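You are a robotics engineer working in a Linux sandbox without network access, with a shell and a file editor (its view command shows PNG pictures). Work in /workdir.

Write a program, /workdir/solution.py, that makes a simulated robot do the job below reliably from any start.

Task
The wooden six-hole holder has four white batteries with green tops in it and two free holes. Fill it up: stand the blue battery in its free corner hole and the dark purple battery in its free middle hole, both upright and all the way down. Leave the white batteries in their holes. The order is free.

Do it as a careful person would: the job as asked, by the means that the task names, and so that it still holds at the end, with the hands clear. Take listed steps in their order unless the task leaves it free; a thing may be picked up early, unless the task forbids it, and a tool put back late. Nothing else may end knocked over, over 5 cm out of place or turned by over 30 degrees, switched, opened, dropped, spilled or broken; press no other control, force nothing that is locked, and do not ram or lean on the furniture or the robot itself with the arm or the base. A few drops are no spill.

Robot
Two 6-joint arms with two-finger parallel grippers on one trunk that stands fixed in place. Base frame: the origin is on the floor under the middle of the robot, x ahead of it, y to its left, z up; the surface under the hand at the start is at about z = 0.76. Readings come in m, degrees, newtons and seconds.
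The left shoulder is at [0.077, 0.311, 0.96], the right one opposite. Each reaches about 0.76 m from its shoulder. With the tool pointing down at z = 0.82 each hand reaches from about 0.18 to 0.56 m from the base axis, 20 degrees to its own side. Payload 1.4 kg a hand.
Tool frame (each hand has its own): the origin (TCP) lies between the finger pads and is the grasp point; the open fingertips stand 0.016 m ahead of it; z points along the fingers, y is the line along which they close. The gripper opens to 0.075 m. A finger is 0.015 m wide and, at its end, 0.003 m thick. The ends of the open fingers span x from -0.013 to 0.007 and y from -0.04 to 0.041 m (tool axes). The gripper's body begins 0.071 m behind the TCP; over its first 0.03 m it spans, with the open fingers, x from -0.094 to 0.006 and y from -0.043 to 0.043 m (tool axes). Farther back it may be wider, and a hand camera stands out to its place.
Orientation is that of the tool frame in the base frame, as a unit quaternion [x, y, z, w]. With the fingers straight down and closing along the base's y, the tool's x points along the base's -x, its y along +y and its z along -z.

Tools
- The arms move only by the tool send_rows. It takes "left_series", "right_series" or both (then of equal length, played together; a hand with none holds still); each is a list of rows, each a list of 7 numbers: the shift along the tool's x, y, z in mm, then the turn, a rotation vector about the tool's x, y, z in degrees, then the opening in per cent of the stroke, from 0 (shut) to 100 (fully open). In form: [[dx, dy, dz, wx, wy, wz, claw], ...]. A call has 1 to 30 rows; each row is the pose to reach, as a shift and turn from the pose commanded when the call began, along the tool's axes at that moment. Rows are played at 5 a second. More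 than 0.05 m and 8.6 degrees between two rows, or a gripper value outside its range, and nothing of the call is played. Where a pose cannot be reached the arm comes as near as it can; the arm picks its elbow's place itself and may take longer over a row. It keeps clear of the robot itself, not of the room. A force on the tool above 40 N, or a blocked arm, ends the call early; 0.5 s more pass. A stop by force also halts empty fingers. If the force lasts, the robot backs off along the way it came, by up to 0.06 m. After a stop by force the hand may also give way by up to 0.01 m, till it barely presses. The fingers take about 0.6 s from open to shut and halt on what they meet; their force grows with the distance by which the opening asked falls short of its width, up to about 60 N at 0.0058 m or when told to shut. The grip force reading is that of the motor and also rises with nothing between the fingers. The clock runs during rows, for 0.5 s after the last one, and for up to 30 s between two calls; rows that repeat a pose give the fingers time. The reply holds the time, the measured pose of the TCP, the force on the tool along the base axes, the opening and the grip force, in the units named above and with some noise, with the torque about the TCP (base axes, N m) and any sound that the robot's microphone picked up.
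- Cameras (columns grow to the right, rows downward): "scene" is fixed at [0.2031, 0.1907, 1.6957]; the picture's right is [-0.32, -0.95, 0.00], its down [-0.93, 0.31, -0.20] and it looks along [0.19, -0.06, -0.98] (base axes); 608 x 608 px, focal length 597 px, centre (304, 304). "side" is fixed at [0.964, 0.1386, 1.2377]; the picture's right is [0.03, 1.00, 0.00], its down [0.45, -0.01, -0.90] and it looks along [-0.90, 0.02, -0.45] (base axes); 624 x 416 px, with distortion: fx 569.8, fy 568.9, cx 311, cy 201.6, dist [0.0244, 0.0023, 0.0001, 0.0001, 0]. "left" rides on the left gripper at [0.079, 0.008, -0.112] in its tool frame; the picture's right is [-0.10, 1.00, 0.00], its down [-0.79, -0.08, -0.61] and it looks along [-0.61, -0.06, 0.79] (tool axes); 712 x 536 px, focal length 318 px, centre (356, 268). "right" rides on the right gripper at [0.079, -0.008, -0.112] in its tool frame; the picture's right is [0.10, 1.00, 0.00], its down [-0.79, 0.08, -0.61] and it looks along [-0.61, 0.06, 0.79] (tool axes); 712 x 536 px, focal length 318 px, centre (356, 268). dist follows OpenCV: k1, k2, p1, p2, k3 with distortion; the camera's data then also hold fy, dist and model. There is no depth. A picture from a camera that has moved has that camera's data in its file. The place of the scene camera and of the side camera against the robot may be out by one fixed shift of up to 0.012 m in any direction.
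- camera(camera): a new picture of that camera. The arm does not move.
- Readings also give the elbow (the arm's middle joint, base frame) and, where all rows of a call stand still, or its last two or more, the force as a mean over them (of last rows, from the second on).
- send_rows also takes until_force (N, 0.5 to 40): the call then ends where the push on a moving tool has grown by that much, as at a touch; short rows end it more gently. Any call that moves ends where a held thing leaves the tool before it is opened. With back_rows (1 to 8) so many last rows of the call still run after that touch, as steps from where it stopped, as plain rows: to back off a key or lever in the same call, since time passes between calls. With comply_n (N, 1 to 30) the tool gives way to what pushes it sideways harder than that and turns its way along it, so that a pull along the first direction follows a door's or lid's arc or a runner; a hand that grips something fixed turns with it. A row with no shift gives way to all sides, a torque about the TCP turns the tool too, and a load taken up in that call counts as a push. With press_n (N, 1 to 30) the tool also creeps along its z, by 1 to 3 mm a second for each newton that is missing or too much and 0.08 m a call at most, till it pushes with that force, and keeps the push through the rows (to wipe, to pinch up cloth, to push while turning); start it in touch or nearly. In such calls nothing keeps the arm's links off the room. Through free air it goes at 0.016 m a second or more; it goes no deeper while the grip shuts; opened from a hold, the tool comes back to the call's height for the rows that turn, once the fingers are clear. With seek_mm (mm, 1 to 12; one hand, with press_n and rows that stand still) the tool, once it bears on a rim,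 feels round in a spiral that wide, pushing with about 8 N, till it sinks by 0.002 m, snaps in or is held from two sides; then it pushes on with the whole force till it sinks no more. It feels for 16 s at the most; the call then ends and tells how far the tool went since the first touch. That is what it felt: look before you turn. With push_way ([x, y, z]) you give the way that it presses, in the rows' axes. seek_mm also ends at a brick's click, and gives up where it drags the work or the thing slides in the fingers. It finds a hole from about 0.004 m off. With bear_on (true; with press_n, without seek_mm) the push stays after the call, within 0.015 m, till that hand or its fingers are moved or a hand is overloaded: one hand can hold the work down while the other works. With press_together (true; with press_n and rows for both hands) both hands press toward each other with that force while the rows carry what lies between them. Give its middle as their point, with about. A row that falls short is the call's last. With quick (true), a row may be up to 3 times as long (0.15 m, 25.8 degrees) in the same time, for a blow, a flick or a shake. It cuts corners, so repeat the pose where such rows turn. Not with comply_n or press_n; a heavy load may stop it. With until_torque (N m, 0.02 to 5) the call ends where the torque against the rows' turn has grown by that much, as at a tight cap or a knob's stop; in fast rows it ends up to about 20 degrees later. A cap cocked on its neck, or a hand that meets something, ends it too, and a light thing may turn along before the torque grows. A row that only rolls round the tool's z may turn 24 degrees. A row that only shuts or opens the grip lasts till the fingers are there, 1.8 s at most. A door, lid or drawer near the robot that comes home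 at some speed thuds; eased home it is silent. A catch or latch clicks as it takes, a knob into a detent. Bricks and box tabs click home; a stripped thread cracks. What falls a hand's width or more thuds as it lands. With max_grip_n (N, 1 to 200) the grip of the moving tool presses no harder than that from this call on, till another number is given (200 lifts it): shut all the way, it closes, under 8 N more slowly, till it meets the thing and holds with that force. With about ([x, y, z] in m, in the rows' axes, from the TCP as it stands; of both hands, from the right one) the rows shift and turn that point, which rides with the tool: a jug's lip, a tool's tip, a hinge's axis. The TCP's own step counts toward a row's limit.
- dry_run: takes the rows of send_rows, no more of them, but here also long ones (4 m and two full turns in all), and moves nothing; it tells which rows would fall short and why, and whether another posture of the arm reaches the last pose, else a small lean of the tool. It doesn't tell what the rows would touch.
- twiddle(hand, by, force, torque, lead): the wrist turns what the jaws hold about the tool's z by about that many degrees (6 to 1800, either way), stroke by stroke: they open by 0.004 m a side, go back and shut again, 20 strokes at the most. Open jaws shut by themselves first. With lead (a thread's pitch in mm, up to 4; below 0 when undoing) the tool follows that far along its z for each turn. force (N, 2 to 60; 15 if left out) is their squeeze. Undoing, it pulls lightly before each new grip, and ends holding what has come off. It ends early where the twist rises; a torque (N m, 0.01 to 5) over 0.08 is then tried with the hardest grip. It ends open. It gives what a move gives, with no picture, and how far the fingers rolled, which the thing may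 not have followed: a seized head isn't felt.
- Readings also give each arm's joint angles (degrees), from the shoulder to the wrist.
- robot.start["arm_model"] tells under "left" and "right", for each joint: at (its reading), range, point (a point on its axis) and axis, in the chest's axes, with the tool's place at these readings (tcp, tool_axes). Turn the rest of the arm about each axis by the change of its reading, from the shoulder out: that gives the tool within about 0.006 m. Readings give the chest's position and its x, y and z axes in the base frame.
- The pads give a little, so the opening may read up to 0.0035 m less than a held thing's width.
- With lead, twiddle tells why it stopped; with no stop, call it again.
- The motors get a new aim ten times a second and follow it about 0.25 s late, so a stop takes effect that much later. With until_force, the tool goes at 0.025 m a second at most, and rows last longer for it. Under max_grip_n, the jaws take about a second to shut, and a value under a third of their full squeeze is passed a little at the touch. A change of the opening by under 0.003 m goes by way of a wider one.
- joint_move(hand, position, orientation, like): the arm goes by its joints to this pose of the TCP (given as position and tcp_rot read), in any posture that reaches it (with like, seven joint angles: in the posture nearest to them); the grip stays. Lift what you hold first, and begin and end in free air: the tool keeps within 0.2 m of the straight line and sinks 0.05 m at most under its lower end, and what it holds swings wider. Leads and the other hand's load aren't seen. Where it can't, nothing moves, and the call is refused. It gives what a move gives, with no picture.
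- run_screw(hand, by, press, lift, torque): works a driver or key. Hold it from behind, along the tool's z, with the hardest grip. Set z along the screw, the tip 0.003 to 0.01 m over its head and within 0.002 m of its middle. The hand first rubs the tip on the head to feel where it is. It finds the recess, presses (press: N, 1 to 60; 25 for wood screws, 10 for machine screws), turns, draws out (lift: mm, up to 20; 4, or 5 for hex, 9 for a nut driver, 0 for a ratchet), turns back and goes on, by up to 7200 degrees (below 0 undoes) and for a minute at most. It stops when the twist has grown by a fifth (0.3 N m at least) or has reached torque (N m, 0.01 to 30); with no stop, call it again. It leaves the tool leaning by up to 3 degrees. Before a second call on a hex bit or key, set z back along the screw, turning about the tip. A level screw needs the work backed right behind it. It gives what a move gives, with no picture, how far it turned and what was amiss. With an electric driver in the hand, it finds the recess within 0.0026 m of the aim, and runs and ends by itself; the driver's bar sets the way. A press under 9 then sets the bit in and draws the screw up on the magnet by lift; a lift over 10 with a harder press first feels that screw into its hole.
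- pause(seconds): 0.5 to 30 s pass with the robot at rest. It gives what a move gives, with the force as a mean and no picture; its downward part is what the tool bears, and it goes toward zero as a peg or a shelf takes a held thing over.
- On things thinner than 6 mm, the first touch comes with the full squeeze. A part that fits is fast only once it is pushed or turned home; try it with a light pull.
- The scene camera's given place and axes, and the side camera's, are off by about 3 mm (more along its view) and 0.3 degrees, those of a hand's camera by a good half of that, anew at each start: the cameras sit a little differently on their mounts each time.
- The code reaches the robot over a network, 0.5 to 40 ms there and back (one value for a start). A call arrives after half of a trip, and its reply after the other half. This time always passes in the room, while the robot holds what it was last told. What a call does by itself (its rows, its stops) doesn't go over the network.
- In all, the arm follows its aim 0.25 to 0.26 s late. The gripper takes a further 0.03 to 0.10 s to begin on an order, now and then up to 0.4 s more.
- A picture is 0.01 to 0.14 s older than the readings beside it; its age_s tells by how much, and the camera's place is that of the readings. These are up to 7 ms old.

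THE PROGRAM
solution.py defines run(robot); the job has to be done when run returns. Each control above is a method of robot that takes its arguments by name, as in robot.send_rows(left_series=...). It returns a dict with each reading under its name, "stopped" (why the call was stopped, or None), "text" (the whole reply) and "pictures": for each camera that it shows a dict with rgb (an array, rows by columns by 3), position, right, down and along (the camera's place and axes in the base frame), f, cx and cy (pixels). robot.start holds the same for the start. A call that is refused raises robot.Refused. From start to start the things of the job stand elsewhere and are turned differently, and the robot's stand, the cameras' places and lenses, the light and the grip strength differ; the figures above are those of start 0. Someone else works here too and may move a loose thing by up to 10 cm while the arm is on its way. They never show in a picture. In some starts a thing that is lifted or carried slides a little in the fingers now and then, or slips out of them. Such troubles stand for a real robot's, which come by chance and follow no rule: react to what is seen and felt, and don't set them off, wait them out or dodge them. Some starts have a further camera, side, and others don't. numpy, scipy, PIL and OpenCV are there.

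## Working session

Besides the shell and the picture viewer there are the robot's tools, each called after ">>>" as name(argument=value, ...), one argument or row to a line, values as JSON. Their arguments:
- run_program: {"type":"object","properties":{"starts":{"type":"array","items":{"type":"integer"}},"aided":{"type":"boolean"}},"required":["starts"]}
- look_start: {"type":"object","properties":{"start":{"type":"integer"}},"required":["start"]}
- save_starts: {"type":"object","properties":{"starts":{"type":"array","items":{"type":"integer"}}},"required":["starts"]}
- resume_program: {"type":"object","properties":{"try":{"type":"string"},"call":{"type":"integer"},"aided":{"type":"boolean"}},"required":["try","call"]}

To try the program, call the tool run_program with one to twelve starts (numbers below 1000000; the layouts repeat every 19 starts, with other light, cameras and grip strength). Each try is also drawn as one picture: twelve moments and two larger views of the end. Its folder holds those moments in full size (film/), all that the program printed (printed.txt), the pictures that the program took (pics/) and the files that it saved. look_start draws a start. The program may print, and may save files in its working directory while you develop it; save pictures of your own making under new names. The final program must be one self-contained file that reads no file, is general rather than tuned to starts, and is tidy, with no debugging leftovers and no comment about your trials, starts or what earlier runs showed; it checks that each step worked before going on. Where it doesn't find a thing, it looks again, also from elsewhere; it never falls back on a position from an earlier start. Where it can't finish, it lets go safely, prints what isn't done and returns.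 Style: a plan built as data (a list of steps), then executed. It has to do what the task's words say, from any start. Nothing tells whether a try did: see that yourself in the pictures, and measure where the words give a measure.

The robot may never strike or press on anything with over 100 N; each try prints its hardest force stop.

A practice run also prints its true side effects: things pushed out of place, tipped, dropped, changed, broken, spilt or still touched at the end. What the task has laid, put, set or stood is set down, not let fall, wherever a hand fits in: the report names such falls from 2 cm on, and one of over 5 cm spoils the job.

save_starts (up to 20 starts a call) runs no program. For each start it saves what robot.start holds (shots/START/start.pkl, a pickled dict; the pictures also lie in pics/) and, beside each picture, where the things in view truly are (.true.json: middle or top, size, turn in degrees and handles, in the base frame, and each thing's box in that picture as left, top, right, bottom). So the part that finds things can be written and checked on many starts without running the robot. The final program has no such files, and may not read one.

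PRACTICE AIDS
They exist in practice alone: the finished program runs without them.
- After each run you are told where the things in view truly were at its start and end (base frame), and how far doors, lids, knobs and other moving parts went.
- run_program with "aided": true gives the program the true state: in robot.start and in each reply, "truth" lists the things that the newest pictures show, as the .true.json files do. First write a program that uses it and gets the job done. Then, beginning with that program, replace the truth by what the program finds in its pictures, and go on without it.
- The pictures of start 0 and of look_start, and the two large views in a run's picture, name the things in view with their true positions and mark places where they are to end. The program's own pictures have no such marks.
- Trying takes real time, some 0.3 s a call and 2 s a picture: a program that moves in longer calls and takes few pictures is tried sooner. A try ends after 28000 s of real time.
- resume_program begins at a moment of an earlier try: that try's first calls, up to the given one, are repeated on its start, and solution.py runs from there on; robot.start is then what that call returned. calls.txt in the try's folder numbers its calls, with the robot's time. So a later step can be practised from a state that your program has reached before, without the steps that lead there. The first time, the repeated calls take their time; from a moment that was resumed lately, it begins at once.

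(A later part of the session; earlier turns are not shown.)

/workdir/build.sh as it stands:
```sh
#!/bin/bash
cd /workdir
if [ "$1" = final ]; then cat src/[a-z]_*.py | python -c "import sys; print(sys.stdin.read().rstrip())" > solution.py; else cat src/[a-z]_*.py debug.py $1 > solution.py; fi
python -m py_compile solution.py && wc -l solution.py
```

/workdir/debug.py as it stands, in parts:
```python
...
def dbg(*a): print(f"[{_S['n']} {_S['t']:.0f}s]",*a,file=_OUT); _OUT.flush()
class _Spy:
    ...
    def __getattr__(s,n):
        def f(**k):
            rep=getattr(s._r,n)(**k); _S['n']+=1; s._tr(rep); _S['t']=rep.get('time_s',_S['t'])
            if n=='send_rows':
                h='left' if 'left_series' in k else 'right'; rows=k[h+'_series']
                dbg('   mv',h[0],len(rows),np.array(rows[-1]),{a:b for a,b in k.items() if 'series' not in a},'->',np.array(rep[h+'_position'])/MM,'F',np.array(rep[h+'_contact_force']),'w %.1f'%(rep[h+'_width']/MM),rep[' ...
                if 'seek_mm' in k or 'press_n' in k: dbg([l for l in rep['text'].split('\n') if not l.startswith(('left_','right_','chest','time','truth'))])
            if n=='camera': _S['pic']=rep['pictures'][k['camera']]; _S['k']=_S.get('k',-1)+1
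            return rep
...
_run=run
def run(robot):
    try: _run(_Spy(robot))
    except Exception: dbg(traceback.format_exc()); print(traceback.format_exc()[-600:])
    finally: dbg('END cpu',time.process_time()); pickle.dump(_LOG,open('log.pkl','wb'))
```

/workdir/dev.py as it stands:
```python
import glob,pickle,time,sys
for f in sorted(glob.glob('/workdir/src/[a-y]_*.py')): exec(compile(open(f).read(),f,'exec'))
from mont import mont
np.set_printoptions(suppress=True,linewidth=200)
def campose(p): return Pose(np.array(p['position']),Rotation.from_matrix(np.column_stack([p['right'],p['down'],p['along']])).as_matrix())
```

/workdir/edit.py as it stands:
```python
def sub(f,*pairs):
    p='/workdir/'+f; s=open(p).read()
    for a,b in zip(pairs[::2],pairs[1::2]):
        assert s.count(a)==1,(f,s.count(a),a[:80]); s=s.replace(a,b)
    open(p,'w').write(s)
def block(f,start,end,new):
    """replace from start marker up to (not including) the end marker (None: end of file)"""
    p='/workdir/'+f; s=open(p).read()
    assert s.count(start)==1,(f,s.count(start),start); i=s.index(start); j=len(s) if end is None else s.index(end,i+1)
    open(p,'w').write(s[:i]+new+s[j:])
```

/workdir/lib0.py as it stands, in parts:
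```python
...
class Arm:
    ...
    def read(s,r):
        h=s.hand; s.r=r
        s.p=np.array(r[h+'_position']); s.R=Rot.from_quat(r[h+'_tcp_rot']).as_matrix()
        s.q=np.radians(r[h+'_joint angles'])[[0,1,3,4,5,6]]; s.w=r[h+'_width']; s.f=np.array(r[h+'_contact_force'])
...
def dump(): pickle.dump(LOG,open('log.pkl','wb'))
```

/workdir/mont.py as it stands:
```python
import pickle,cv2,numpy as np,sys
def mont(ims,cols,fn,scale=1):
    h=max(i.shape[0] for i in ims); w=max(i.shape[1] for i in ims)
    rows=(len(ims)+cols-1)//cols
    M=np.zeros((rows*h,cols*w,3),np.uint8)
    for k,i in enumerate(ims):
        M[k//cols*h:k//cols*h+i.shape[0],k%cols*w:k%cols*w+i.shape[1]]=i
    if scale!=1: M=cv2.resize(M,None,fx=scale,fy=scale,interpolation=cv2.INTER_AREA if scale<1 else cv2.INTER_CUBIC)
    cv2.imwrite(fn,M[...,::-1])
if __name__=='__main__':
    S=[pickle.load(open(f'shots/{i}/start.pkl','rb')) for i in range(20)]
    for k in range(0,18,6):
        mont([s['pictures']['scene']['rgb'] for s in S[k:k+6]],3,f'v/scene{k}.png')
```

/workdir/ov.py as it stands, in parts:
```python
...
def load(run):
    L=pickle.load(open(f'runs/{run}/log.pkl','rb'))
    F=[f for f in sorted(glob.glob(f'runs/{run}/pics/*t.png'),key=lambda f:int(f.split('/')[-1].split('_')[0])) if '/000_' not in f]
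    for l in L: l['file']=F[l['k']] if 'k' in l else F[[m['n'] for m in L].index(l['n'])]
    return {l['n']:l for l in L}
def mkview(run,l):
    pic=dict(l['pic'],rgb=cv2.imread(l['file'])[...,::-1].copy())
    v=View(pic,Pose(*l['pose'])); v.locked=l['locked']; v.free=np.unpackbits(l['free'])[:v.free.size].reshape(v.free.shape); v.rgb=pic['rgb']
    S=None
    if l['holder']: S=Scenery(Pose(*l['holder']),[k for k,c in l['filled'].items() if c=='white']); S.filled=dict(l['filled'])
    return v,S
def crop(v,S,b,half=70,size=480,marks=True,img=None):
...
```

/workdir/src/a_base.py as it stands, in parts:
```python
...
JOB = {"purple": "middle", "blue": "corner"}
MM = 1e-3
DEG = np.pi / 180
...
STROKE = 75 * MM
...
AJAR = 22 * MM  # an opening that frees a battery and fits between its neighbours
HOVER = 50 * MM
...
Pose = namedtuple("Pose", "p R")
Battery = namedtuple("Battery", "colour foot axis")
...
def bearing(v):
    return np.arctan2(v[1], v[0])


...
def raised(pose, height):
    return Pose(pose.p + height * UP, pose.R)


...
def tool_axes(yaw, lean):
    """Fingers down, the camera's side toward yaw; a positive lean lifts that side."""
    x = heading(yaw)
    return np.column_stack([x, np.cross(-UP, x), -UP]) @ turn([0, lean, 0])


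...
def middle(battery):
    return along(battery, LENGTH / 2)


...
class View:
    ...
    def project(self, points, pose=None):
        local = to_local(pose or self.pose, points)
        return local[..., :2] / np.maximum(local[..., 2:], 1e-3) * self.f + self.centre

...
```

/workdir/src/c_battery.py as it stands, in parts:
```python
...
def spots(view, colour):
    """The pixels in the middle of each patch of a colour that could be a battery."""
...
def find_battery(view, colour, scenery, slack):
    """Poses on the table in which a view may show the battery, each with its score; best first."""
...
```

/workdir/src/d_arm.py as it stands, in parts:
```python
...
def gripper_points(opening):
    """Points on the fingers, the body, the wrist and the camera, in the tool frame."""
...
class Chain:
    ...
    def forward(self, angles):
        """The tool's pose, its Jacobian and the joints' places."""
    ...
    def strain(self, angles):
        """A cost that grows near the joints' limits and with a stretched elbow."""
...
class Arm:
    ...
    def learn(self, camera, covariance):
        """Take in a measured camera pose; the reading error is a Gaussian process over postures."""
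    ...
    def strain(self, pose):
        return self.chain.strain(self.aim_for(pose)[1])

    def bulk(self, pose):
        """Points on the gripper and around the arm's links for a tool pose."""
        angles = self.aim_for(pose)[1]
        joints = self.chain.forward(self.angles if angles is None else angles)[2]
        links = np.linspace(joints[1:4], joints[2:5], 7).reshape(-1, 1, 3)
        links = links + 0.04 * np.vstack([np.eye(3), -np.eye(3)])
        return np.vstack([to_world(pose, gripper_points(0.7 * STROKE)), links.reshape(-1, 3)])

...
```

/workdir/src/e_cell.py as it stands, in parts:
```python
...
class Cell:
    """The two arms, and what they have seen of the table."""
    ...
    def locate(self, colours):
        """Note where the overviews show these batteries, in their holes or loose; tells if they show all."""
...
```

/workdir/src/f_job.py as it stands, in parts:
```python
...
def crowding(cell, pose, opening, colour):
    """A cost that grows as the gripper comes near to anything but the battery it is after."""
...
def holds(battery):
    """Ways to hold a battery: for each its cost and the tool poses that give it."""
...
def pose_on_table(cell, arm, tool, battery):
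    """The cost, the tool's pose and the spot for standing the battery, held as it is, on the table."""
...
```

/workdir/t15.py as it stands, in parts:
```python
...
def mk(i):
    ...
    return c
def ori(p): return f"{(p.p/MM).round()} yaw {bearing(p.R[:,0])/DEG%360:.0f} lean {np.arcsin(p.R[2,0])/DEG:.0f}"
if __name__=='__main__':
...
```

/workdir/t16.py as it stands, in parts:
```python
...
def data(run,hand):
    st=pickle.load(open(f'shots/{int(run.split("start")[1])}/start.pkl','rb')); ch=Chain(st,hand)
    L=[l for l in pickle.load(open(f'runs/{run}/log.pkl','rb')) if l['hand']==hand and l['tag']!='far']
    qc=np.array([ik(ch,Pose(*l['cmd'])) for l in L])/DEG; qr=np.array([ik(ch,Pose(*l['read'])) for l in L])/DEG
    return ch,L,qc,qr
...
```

```bash
cd /workdir && tail -17 runs/013_start7/dbg.txt | cut -c1-175; tail -9 runs/013_start7/calls.txt | head -3 | cut -c1-200; python - <<'EOF'
from ov import *
ims=[]
for run,ns in (('013_start12',(49,50)),('013_start11',(65,66,79,80))):
    L=load(run)
    for n in ns:
        l=L[n]; v,S=mkview(run,l); im=crop(v,S,Battery(*l['guess'][-1]),size=400); cv2.putText(im,run[4:]+' '+str(n),(5,20),0,.7,(255,255,255),2); ims.append(im)
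mont(ims,3,'v/m.png')
EOF
```

```text
[101 162s] STEP insert blue
[102 166s]    mv r 24 [-185.3   21.7    7.7   33.9    5.8   73.4  100. ] {} -> [258.4 -53.4 942.5] F [-2.6 -7.7 -3. ] w 74.7 
[102 166s]  watcher [246.5 -62.6 942.1] yaw 258 lean -7 cam-spot [-164.8  -54.7  205.6] goal [380.5 -97.  861.2] yaw 90 lean -30 cpu 0.6
[103 168s]    mv l 14 [ -14.5 -109.9  -44.6   23.1    0.8   38.9    0. ] {} -> [425.1 -50.2 847.9] F [-9.2  6.5  0.2] w 12.9 
[104 168s]   look l LOCK jump [-0.5  0.2 -0.8] [ 0.2 -0.1  0.2] err [ -7.5 -13.1  -2.4] [ 2.5 -2.7  0.1] foot-mouth [36.7 35.   6.4]
[105 168s]   look r LOCK jump [-0.2  1.5 -0.3] [ 0.2 -0.1 -0.1] err [-12.   -7.7  -0.7] [ 2.   0.5 -0.3] 
[105 168s]  sight blue foot [416.8 -61.8 796.3] axis [ 1.  -2.2 57.2] ERR [ 0.4 -0.6 -0.7] truetilt 2 held [24.7 -0.4 42.5] [-29.2   0.4 -49.3]
[106 170s]    mv l 10 [ 10.7 -51.7  16.7  -5.4 -19.1   3.4   0. ] {} -> [424.7 -50.6 848.1] F [-3.5  3.3 -0.6] w 12.9 
[107 170s]   look l LOCK jump [ 0.4  0.2 -0.2] [-0.  -0.   0.1] err [ -7.1 -12.8  -2.6] [ 2.5 -2.7  0.2] foot-mouth [37.3 35.   6.3]
[108 170s]    mv l 9 [  4.6 -49.8  11.5  -5.7 -20.3   4.3   0. ] {} -> [424.8 -50.7 848.1] F [-4.5  3.   0. ] w 12.9 
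[109 171s]    mv l 9 [  4.7 -49.9  11.4  -5.7 -20.3   4.3   0. ] {} -> [424.8 -50.7 848.1] F [-4.9  3.2 -0.6] w 12.9 
[110 172s]    mv l 9 [  4.7 -49.9  11.4  -5.7 -20.3   4.3   0. ] {} -> [424.8 -50.7 848.1] F [-3.5  4.  -0.2] w 12.9 
[111 173s]    mv l 30 [ 13.  -50.   13.7  -5.7 -20.4   4.4   0. ] {} -> [424.9 -50.9 848.2] F [-4.7  4.2 -0.6] w 12.9 
[112 174s]    mv l 4 [ 2.4 -1.2 -2.4 -0.  -0.   0.   0. ] {} -> [422.3 -48.  844.4] F [ 2.  -2.4 -1. ] w 12.9 
[113 174s]   look l LOCK jump [-0.2 -0.1 -0.2] [ 0.  -0.  -0.1] err [ -7.3 -12.9  -2.9] [ 2.5 -2.7  0.1] foot-mouth [34.3 37.8  2.4]
[114 174s]   look l LOCK jump [-0. -0. -0.] [ 0. -0. -0.] err [ -7.3 -12.9  -2.9] [ 2.5 -2.8  0. ] foot-mouth [34.3 37.8  2.4]
[114 174s] END cpu 21.145001429
106 169.6 s send_rows
107 169.6 s camera
108 170.5 s send_rows
```

View /workdir/v/m.png

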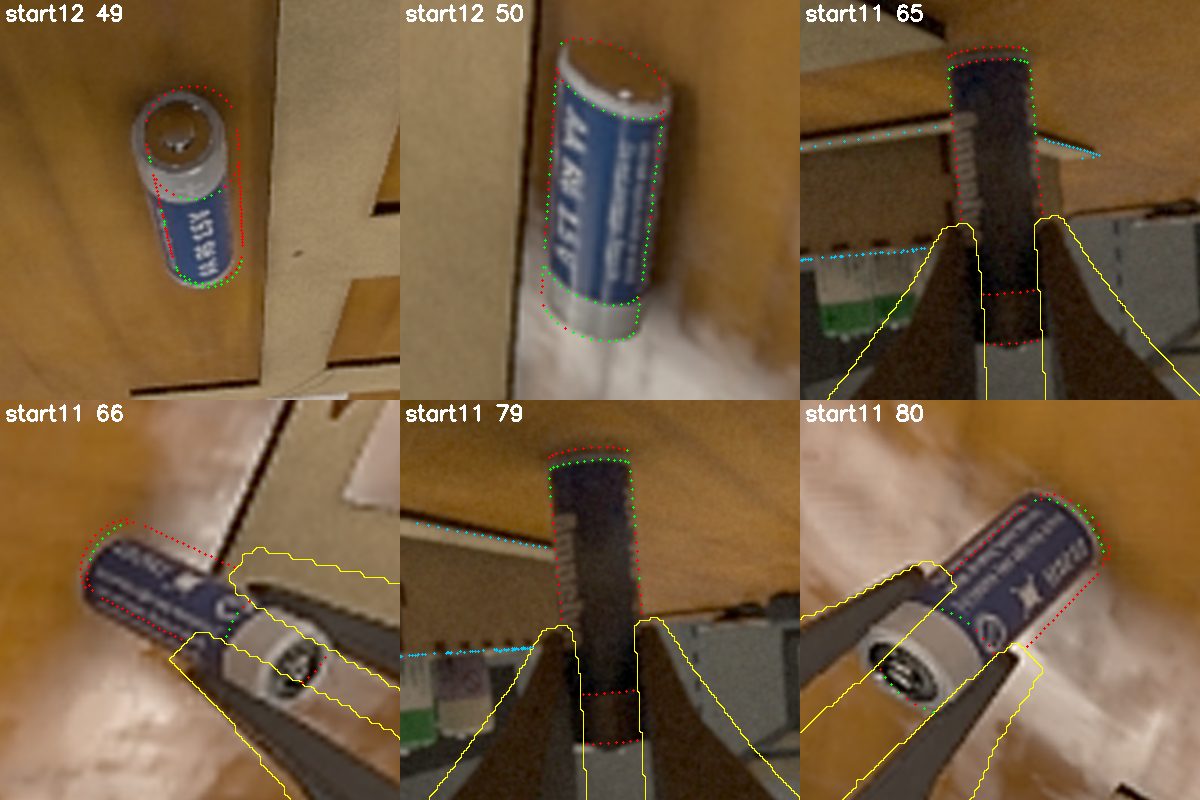

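```bash
cd /workdir && cat > solution.py <<'EOF'
import numpy as np
def run(robot):
    print([l for l in robot.start['text'].split('\n') if not l.startswith(('left_p','left_t','left_c','left_w','left_g','right_p','right_t','right_c','right_w','right_g','chest','time','truth'))])
    print(list(robot.start))
    r=robot.dry_run(left_series=[[1,-12,0,0,0,0,0],[2,-25,0,0,0,0,0],[4.6,-49.8,0,0,0,0,0],[4.6,-49.8,11.5,-5.7,-20.3,4.3,0]])
    print(list(r),r['text'])
    r=robot.dry_run(left_series=[[0,12,0,0,0,0,0]])
    print(r)
EOF
```

```text
(no output)
```

>>> resume_program(
  try="013_start7",
  call=103,
)

```text
start 7: the program ran to its end; ended at 169 s after 2 calls; force stops 0; side effects: used is still touched; picture: runs/014_start7/film.png
truly, at the start (base frame, m): zinc carbon battery middle [0.46, 0.075, 0.767], turned -180.0 degrees; wooden battery holder front left hole top [0.388, -0.085, 0.763], turned 90.0 degrees; alkaline battery middle [0.47, -0.118, 0.785], turned 10.0 degrees; wooden battery holder front middle hole top [0.388, -0.055, 0.763], turned 90.0 degrees; propeller middle [0.392, 0.44, 0.826], turned to -0.0 degrees (shut 0.0, open 360.0); rechargeable battery middle [0.358, -0.085, 0.788], turned 90.0 degrees; rechargeable battery middle [0.358, -0.055, 0.788], turned 90.0 degrees; rechargeable battery middle [0.358, -0.025, 0.788], turned 90.0 degrees; wooden battery holder middle [0.373, -0.055, 0.775], turned 90.0 degrees; rechargeable battery middle [0.388, -0.025, 0.788], turned 90.0 degrees; motor rig second spring contact middle [0.394, 0.372, 0.775], slid to -0.0 (shut 0.0, open 0.004); motor switch middle [0.445, 0.434, 0.795], turned to -0.0 degrees (shut 0.0, open 34.0); motor test rig middle [0.41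, 0.4, 0.801], turned 90.0 degrees; wooden panel middle [0.28, 0.59, 0.763], turned 93.0 degrees; motor rig first spring contact middle [0.446, 0.342, 0.775], slid to -0.0 (shut 0.0, open 0.004); first label right end middle [0.533, -0.203, 0.76], turned to -0.0 degrees (shut -150.0, open 150.0)
truly, at the end (base frame, m): zinc carbon battery middle [0.425, -0.05, 0.822], turned -43.0 degrees; wooden battery holder front left hole top [0.388, -0.085, 0.763], turned 90.0 degrees; alkaline battery middle [0.389, -0.055, 0.788], turned -4.0 degrees; wooden battery holder front middle hole top [0.388, -0.055, 0.763], turned 90.0 degrees; rechargeable battery middle [0.388, -0.025, 0.788], turned 90.0 degrees; rechargeable battery middle [0.358, -0.055, 0.788], turned 90.0 degrees; wooden battery holder middle [0.373, -0.055, 0.775], turned 90.0 degrees; rechargeable battery middle [0.358, -0.025, 0.788], turned 90.0 degrees; rechargeable battery middle [0.358, -0.085, 0.788], turned 90.0 degrees; long wooden template middle [0.554, -0.05, 0.761], turned 90.0 degrees; second label right end middle [0.576, -0.087, 0.76], turned to -0.0 degrees (shut -150.0, open 150.0); third label left end middle [0.576, -0.012, 0.76], turned to -0.0 degrees (shut -150.0, open 150.0); paper label middle [0.576, -0.11, 0.76], turned 90.0 degrees; paper label middle [0.576, 0.011, 0.76], turned 90.0 degrees; second label left end middle [0.576, -0.132, 0.76], turned to -0.0 degrees (shut -150.0, open 150.0); third label right end middle [0.576, 0.033, 0.76], turned to -0.0 degrees (shut -150.0, open 150.0)
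truly, parts that move: propeller turns from 0 (shut) to 360 (open) degrees: -0 at the start, -0 to -0 on the way, -0 at the end; motor rig second spring contact slides from 0 (shut) to 4 (open) mm: -0 at the start, -0 to -0 on the way, -0 at the end; motor switch turns from 0 (shut) to 34 (open) degrees: -0 at the start, -0 to -0 on the way, -0 at the end; motor rig first spring contact slides from 0 (shut) to 4 (open) mm: -0 at the start, -0 to -0 on the way, -0 at the end; first label right end turns from -150 (shut) to 150 (open) degrees: -0 at the start, -0 to -0 on the way, -0 at the end; fourth label left end turns from -150 (shut) to 150 (open) degrees: -0 at the start, -0 to -0 on the way, -0 at the end; third label right end turns from -150 (shut) to 150 (open) degrees: -0 at the start, -0 to -0 on the way, -0 at the end; fourth label right end turns from -150 (shut) to 150 (open) degrees: -0 at the start, -0 to -0 on the way, -0 at the end
['left_joint angles: [40.5, 42.5, 0.0, 78.2, 34.1, 73.7, -24.2]', 'left_elbow: [0.2111, 0.171, 1.1551]', 'left hand out of reach, approached as far as the arm can: row 7 (row 7: the arm would meet the other arm; short by 0.007 m and 3.0 degrees)', 'right_joint angles: [59.4, 10.8, 0.0, 101.5, 58.6, 100.5, -19.3]', 'right_elbow: [0.0951, -0.24, 1.219]', "left joints allow a turn about the tool's z of: [0.0, -140.0]"]
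['stopped', 'text', 'time_s', 'left_position', 'left_tcp_rot', 'left_contact_force', 'left_wrist_torque', 'left_width', 'left_grip_force', 'left_joint angles', 'left_elbow', 'left hand out of reach, approached as far as the arm can', 'right_position', 'right_tcp_rot', 'right_contact_force', 'right_wrist_torque', 'right_width', 'right_grip_force', 'right_joint angles', 'right_elbow', "left joints allow a turn about the tool's z of", 'chest position', 'chest axes', 'pictures', 'arm_model']
['stopped', 'text', 'left hand would fall short', 'pictures'] left hand would fall short: row 1, 2, 3, 4 (row 1: the arm would meet the other arm; short by 0.012 m and 0.0 degrees; no clear posture reaches the last pose from here; it does with the tool turned by [-12.0, 3.0, -9.0] degrees about the base axes)
{'stopped': None, 'text': 'every row is in reach', 'every row is in reach': '', 'pictures': {}}
```

```bash
cd /workdir && ./build.sh && cat > t24.py <<'EOF'
from ov import *
from t15 import mk
c=mk(7); L=load('013_start7')
for a,n in zip(c.arms,(104,105)):
    a.angles=L[n]['q']; a.read=Pose(*L[n]['read']); print((a.chain.forward(a.angles)[2]/MM).round(), a.read.p)
A,B=[a.bulk(a.read) for a in c.arms]
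d,i=cKDTree(A).query(B); print(d.min(),A[i[d.argmin()]],B[d.argmin()],i[d.argmin()],d.argmin(),len(gripper_points(.7*STROKE)))
# the nearest they were in all runs without trouble
for run in sorted(glob.glob('runs/01[23]*')):
    run=run[5:]; L=load(run); c=mk(int(run.split('start')[1])); out=[]
    for n,l in L.items():
        if n+1 in L and L[n+1]['hand']!=l['hand']:
            for m in (l,L[n+1]): a=c.arms[m['hand']=='right']; a.angles=m['q']; a.read=Pose(*m['read'])
            A,B=[a.bulk(a.read) for a in c.arms]; out.append(int(cKDTree(A).query(B)[0].min()/MM))
    print(run,sorted(out)[:5])
EOF
python t24.py; ls runs/014_start7/film | tail -3
```

```text
1504 solution.py
[[  60.  300.  919.]
 [  75.  287.  960.]
 [ 211.  171. 1155.]
 [ 394.   15. 1081.]
 [ 446.  -29. 1031.]
 [ 423.  -23.  984.]] [ 0.4251 -0.0502  0.8479]
[[  60. -300.  919.]
 [  70. -283.  960.]
 [  95. -241. 1219.]
 [ 223.  -26. 1181.]
 [ 248.   17. 1114.]
 [ 237.  -15. 1073.]] [ 0.2584 -0.0534  0.9425]
0.03614669062164886 [0.27184273 0.07901249 1.1301072 ] [0.24827613 0.05684988 1.11398216] 524 599 478
012_start1 [42, 45, 60, 80, 82]
012_start2 [58, 60, 60, 73, 75]
012_start3 [52, 73, 76, 79, 94]
012_start6 [62, 66, 69, 73, 88]
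013_start0 [43, 52, 66, 75, 76]
013_start10 [43, 80, 85, 86, 88]
013_start11 [52, 62, 72, 75, 77]
013_start12 [59, 60, 61, 66, 114]
013_start5 [14, 56, 84, 86, 87]
013_start7 [36, 48, 70, 72, 74]
013_start8 [37, 44, 46, 49, 58]
013_start9 [47, 48, 94, 94, 99]
09_140s.png
10_159s.png
11_169s.png
```

```bash
cd /workdir && cat > rb.py <<'EOF'
"""rebuild a Cell from a log"""
from ov import *
import dev
class Rb: pass
def ori(p): return 'None' if p is None else f"{(p.p/MM).round()} yaw {bearing(p.R[:,0])/DEG%360:.0f} lean {np.arcsin(p.R[2,0])/DEG:.0f}"
def rebuild(run,ns):
    L=load(run); r=Rb()
    try: r.start=pickle.load(open(f'runs/{run}/start.pkl','rb'))
    except FileNotFoundError: r.start=pickle.load(open(f'shots/{int(run.split("start")[1])}/start.pkl','rb'))
    c=Cell(r)
    for n,l in L.items():
        if n>ns[-1]: break
        a=c.arms[l['hand']=='right']; a.angles=l['q']; a.read=Pose(*l['read'])
        if l['locked']: a.learn(Pose(*l['pose']),np.diag(np.repeat([.5*MM,.1*DEG],3)**2))
    for n in ns:
        v,c.scenery=mkview(run,L[n]); c.overviews.append(v)
    return c,L
EOF
python - <<'EOF'
from edit import *
sub('debug.py',"    try: _run(_Spy(robot))","    pickle.dump({k:({h:p for h,p in v.items() if h in('left','right')} if k=='pictures' else v) for k,v in robot.start.items()},open('start.pkl','wb'))\n    try: _run(_Spy(robot))",
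"if 'seek_mm' in k or 'press_n' in k: dbg([l for l in rep['text'].split('\\n') if not l.startswith(('left_','right_','chest','time','truth'))])",
"x=[l for l in rep['text'].split('\\n') if not l.startswith(('left_','right_','chest','time','truth')) and 'joints allow' not in l and 'mean' not in l]\n                if x: dbg('NOTE',x)")
EOF
cat > t25.py <<'EOF'
from rb import *
c,L=rebuild('013_start12',[45,46]); c.locate(list(JOB)); b=c.loose['blue']
for arm in c.arms:
    for cost,poses in holds(b):
        g=poses[0]
        print(arm.hand,cost,ori(g),[crowding(c,g,o,'blue') for o in (STROKE/2,AJAR)],arm.strain(g),arm.strain(raised(g,HOVER)))
        k=pose_on_table(c,arm,g,b); print('   ',k[0],ori(k[1]))
v,S=mkview('013_start12',L[49])
print([(round(s,2),(x.foot/MM).round(),x.axis.round(2)) for s,x in find_battery(v,'blue',S,5*MM)],spots(v,'azure'),v.project(middle(b)))
ims=[]
for v in c.overviews: ims.append((v.rgb*(1+v.maps['clutter'][...,None]*v.free[...,None]*np.array([0,0,3]))).clip(0,255).astype(np.uint8))
mont(ims,2,'v/m.png')
EOF
python t25.py
```

```text
left 0 [451.  14. 777.] yaw 273 lean 31 [np.float64(0.0), np.float64(0.0)] inf inf
    0.27508642654568954 [424.   7. 801.] yaw 78 lean -59
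left 2 [451.  16. 777.] yaw 93 lean -47 [np.float64(0.0), np.float64(0.0)] 0.07976848734115384 0.07592622201857273
    0.6399391270618601 [424.   6. 803.] yaw 258 lean 43
right 0 [451.  14. 777.] yaw 273 lean 31 [np.float64(0.0), np.float64(0.0)] inf inf
    0.35063073111772614 [425. -12. 801.] yaw 288 lean -59
right 2 [451.  16. 777.] yaw 93 lean -47 [np.float64(0.0), np.float64(0.0)] inf inf
    0.559960468199189 [425. -12. 803.] yaw 108 lean 43
[(np.float64(0.12), array([440., -11., 769.]), array([ 0.8, -0.6,  0. ])), (np.float64(0.11), array([440., -11., 769.]), array([ 0.78, -0.63, -0.01])), (np.float64(0.06), array([449.,  11., 761.]), array([0.01, 0.  , 1.  ]))] [array([356.49425287, 175.14022989])] [356.66488264 162.10151108]
```

View /workdir/v/m.png

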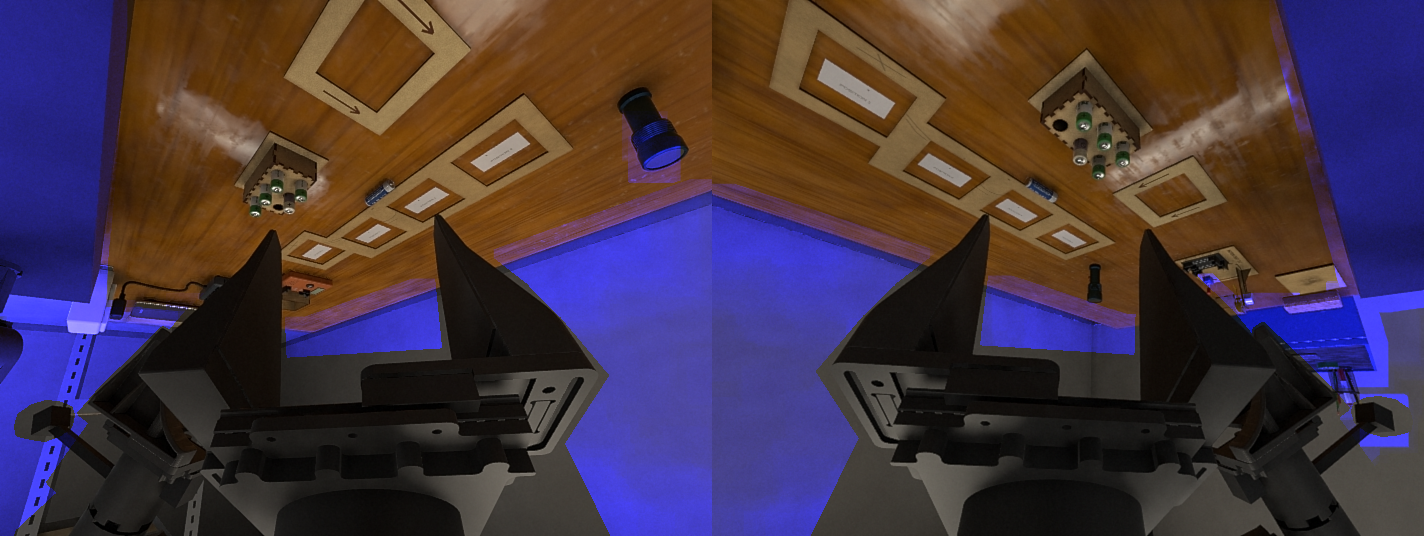

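```bash
cd /workdir && cat > t26.py <<'EOF'
from rb import *
from t15 import mk
c=mk(1)
print((c.arms[0].chain.low/DEG).round(),(c.arms[0].chain.high/DEG).round())
for y in np.arange(.24,-.11,-.03):
    row=[]
    for x in np.arange(.30,.58,.03):
        s='--'
        for d in (0,-10,10,-20,20,-30,30):
            R=tool_axes((270+d)*DEG,31*DEG); p=Pose(np.array([x,y+.016,.777]),R)
            ok=[a.hand[0] for a in c.arms if a.strain(p)+a.strain(raised(p,HOVER))<np.inf]
            if ok: s=ok[0]+str(abs(d)//10); break
        f='-'
        for lean in (0,15,-15,30,-30,-45):
            if any(a.strain(Pose(np.array([x,y,z]),tool_axes(yaw*DEG,lean*DEG)))<np.inf for a in c.arms for yaw in (90,270) for z in (.8,)): f=str(abs(lean)//15); break
        row.append(s+f)
    print('%5.2f'%y,*row)
EOF
python t26.py; for r in 013_start11 013_start0 013_start9 013_start5 013_start10; do python t19.py $r | grep "l blue S" | head -3; done
```

```text
[-148.  -88.    2.  -88.    2. -118.] [173. 118. 175.  88. 178. 118.]
 0.24 l00 l00 l00 l00 l00 l00 l00 l00 l00 l00
 0.21 l00 l00 l00 l00 l00 l00 l00 l00 l00 l00
 0.18 l00 l00 l00 l00 l00 l00 l00 l00 l00 l00
 0.15 l00 l00 l00 l00 l00 l00 l00 l00 l00 l00
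 0.12 l00 l00 l00 l00 l00 l00 l00 l00 l00 l00
 0.09 l00 l00 l00 l00 l00 l00 l00 l00 l00 l01
 0.06 l10 l00 l00 l00 l00 l00 l00 l00 l00 l01
 0.03 l10 l10 l10 l00 l00 l00 l00 l01 l01 l02
 0.00 l10 l10 l10 l10 l10 l10 l01 l02 l01 l02
-0.03 r10 l20 l10 l10 l10 l10 l10 l11 l01 l02
-0.06 r00 r10 r10 l20 l10 l10 l10 l10 --0 --1
-0.09 r00 r00 r00 r10 r10 l10 l10 l10 --0 --1
013_start11 56 l blue S 170 mag [0.01 0.17 0.26] r-b [0.17 0.31 0.49] light [0.23 0.34 0.52]
013_start11 59 l blue S 168 mag [-0.03  0.17  0.28] r-b [0.17 0.36 0.52] light [0.19 0.31 0.51]
013_start11 62 l blue S 169 mag [-0.03  0.1   0.29] r-b [0.29 0.58 0.73] light [0.23 0.31 0.48]
013_start0 58 l blue S 177 mag [0.14 0.27 0.4 ] r-b [-0.27  0.07  0.22] light [0.19 0.31 0.41]
013_start0 61 l blue S 180 mag [0.15 0.3  0.4 ] r-b [-0.18  0.13  0.29] light [0.19 0.3  0.4 ]
013_start0 64 l blue S 174 mag [0.15 0.28 0.41] r-b [-0.18  0.15  0.39] light [0.16 0.3  0.39]
013_start9 54 l blue S 167 mag [0.09 0.28 0.45] r-b [-0.59 -0.19  0.46] light [0.38 0.49 1.1 ]
013_start9 57 l blue S 169 mag [0.08 0.3  0.49] r-b [-0.47 -0.03  0.5 ] light [0.41 0.51 1.14]
013_start9 60 l blue S 168 mag [0.09 0.31 0.48] r-b [-0.5  -0.12  0.49] light [0.4  0.49 1.13]
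013_start5 60 l blue S 174 mag [0.1  0.24 0.39] r-b [-0.33 -0.12  0.07] light [0.2  0.32 0.48]
013_start5 63 l blue S 174 mag [0.09 0.25 0.37] r-b [-0.26 -0.04  0.15] light [0.18 0.31 0.46]
013_start5 66 l blue S 174 mag [0.1  0.24 0.38] r-b [-0.05  0.11  0.33] light [0.19 0.31 0.41]
013_start10 57 l blue S 168 mag [0.13 0.32 0.48] r-b [-0.22 -0.03  0.2 ] light [0.17 0.28 0.46]
013_start10 60 l blue S 166 mag [0.06 0.28 0.43] r-b [-0.08  0.18  0.38] light [0.17 0.29 0.49]
013_start10 63 l blue S 163 mag [0.06 0.25 0.39] r-b [0.24 0.49 0.65] light [0.2  0.28 0.55]
```

```bash
cd /workdir && cat > hs.py <<'EOF'
"""held poses and hook stats per run"""
import sys,glob,re,numpy as np
num=lambda s:np.array([float(x) for x in re.findall(r'-?\d+\.?\d*',s)])
for f in sorted(glob.glob(f'runs/{sys.argv[1]}*/dbg.txt'),key=lambda f:[int(x) for x in re.findall(r'\d+',f)]):
    out=[];step='';last=None
    for l in open(f):
        m=re.search(r'STEP (\w)\w+ (\w)',l)
        if m: step=m[1]+m[2]; last=None
        m=re.search(r'(?:ERR \[(.*?)\].*)?held \[(.*?)\] \[(.*?)\]',l)
        if m:
            h=num(m[2]); a=num(m[3]); pitch=np.degrees(np.arctan2(a[0],-a[2]))
            e=num(m[1]) if m[1] else np.zeros(3)
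            if step[0]=='i' or last is None or abs(h-last).max()>1.5 or abs(e).max()>2.5: out.append(f"{step}({h[0]:.0f},{h[2]:.0f},{pitch:.0f}°"+(f" e{np.hypot(*e[:2]):.1f}/{e[2]:.1f})" if m[1] else ')'))
            last=h
    print(f.split('/')[1][4:],*out)
EOF
python hs.py 012; python hs.py 013
```

```text
start1 ip(-1,46,1° e1.0/-0.0) sb(31,29,-59° e0.3/-1.0) ib(11,46,-15° e0.1/-0.8)
start2 ip(2,47,-0° e0.1/-0.2) sb(30,29,-60° e0.8/0.1) ib(-1,46,0° e1.1/-0.6)
start3 ip(0,47,0° e0.4/0.8) sb(32,29,-59° e0.0/-0.0) sb(32,28,-60° e0.8/-0.4) ib(11,45,-14° e0.7/-0.4)
start6 ip(-0,48,1° e0.7/0.9) sb(29,29,-60° e1.0/0.6) ib(11,48,-14° e0.6/-0.7)
start0 ip(0,44,0° e0.6/0.1) sb(32,31,-57° e1.1/0.4) ib(11,47,-15° e0.6/-1.1)
start5 ip(-2,47,1° e1.0/-0.4) sb(30,30,-59° e1.1/0.0) ib(1,49,-0° e0.5/-0.1)
start7 ip(12,47,-14° e0.8/0.1) sb(30,28,-61° e0.9/0.4) sb(30,28,-60° e1.4/-0.9) ib(25,42,-31° e0.7/-0.7)
start8 ip(1,48,-0° e0.6/0.7) sb(30,29,-59° e0.3/-1.0) ib(11,45,-15° e0.7/-1.1)
start9 ip(12,46,-14° e0.7/0.2) sb(31,31,-57° e2.5/1.5) ib(12,46,-15° e0.7/-0.2)
start10 ip(0,46,1° e0.3/0.1) sb(30,30,-59° e0.4/-1.0) ib(-0,49,-0° e0.8/-0.6)
start11 ip(13,48,-15° e0.2/0.1) sb(30,32,-58° e0.8/0.0) sb(31,32,-60° e1.6/1.0) sb(30,32,-59° e1.4/0.1) ib(1,48,0° e0.7/-0.2)
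start12 ip(1,48,-0° e0.7/0.3)
```

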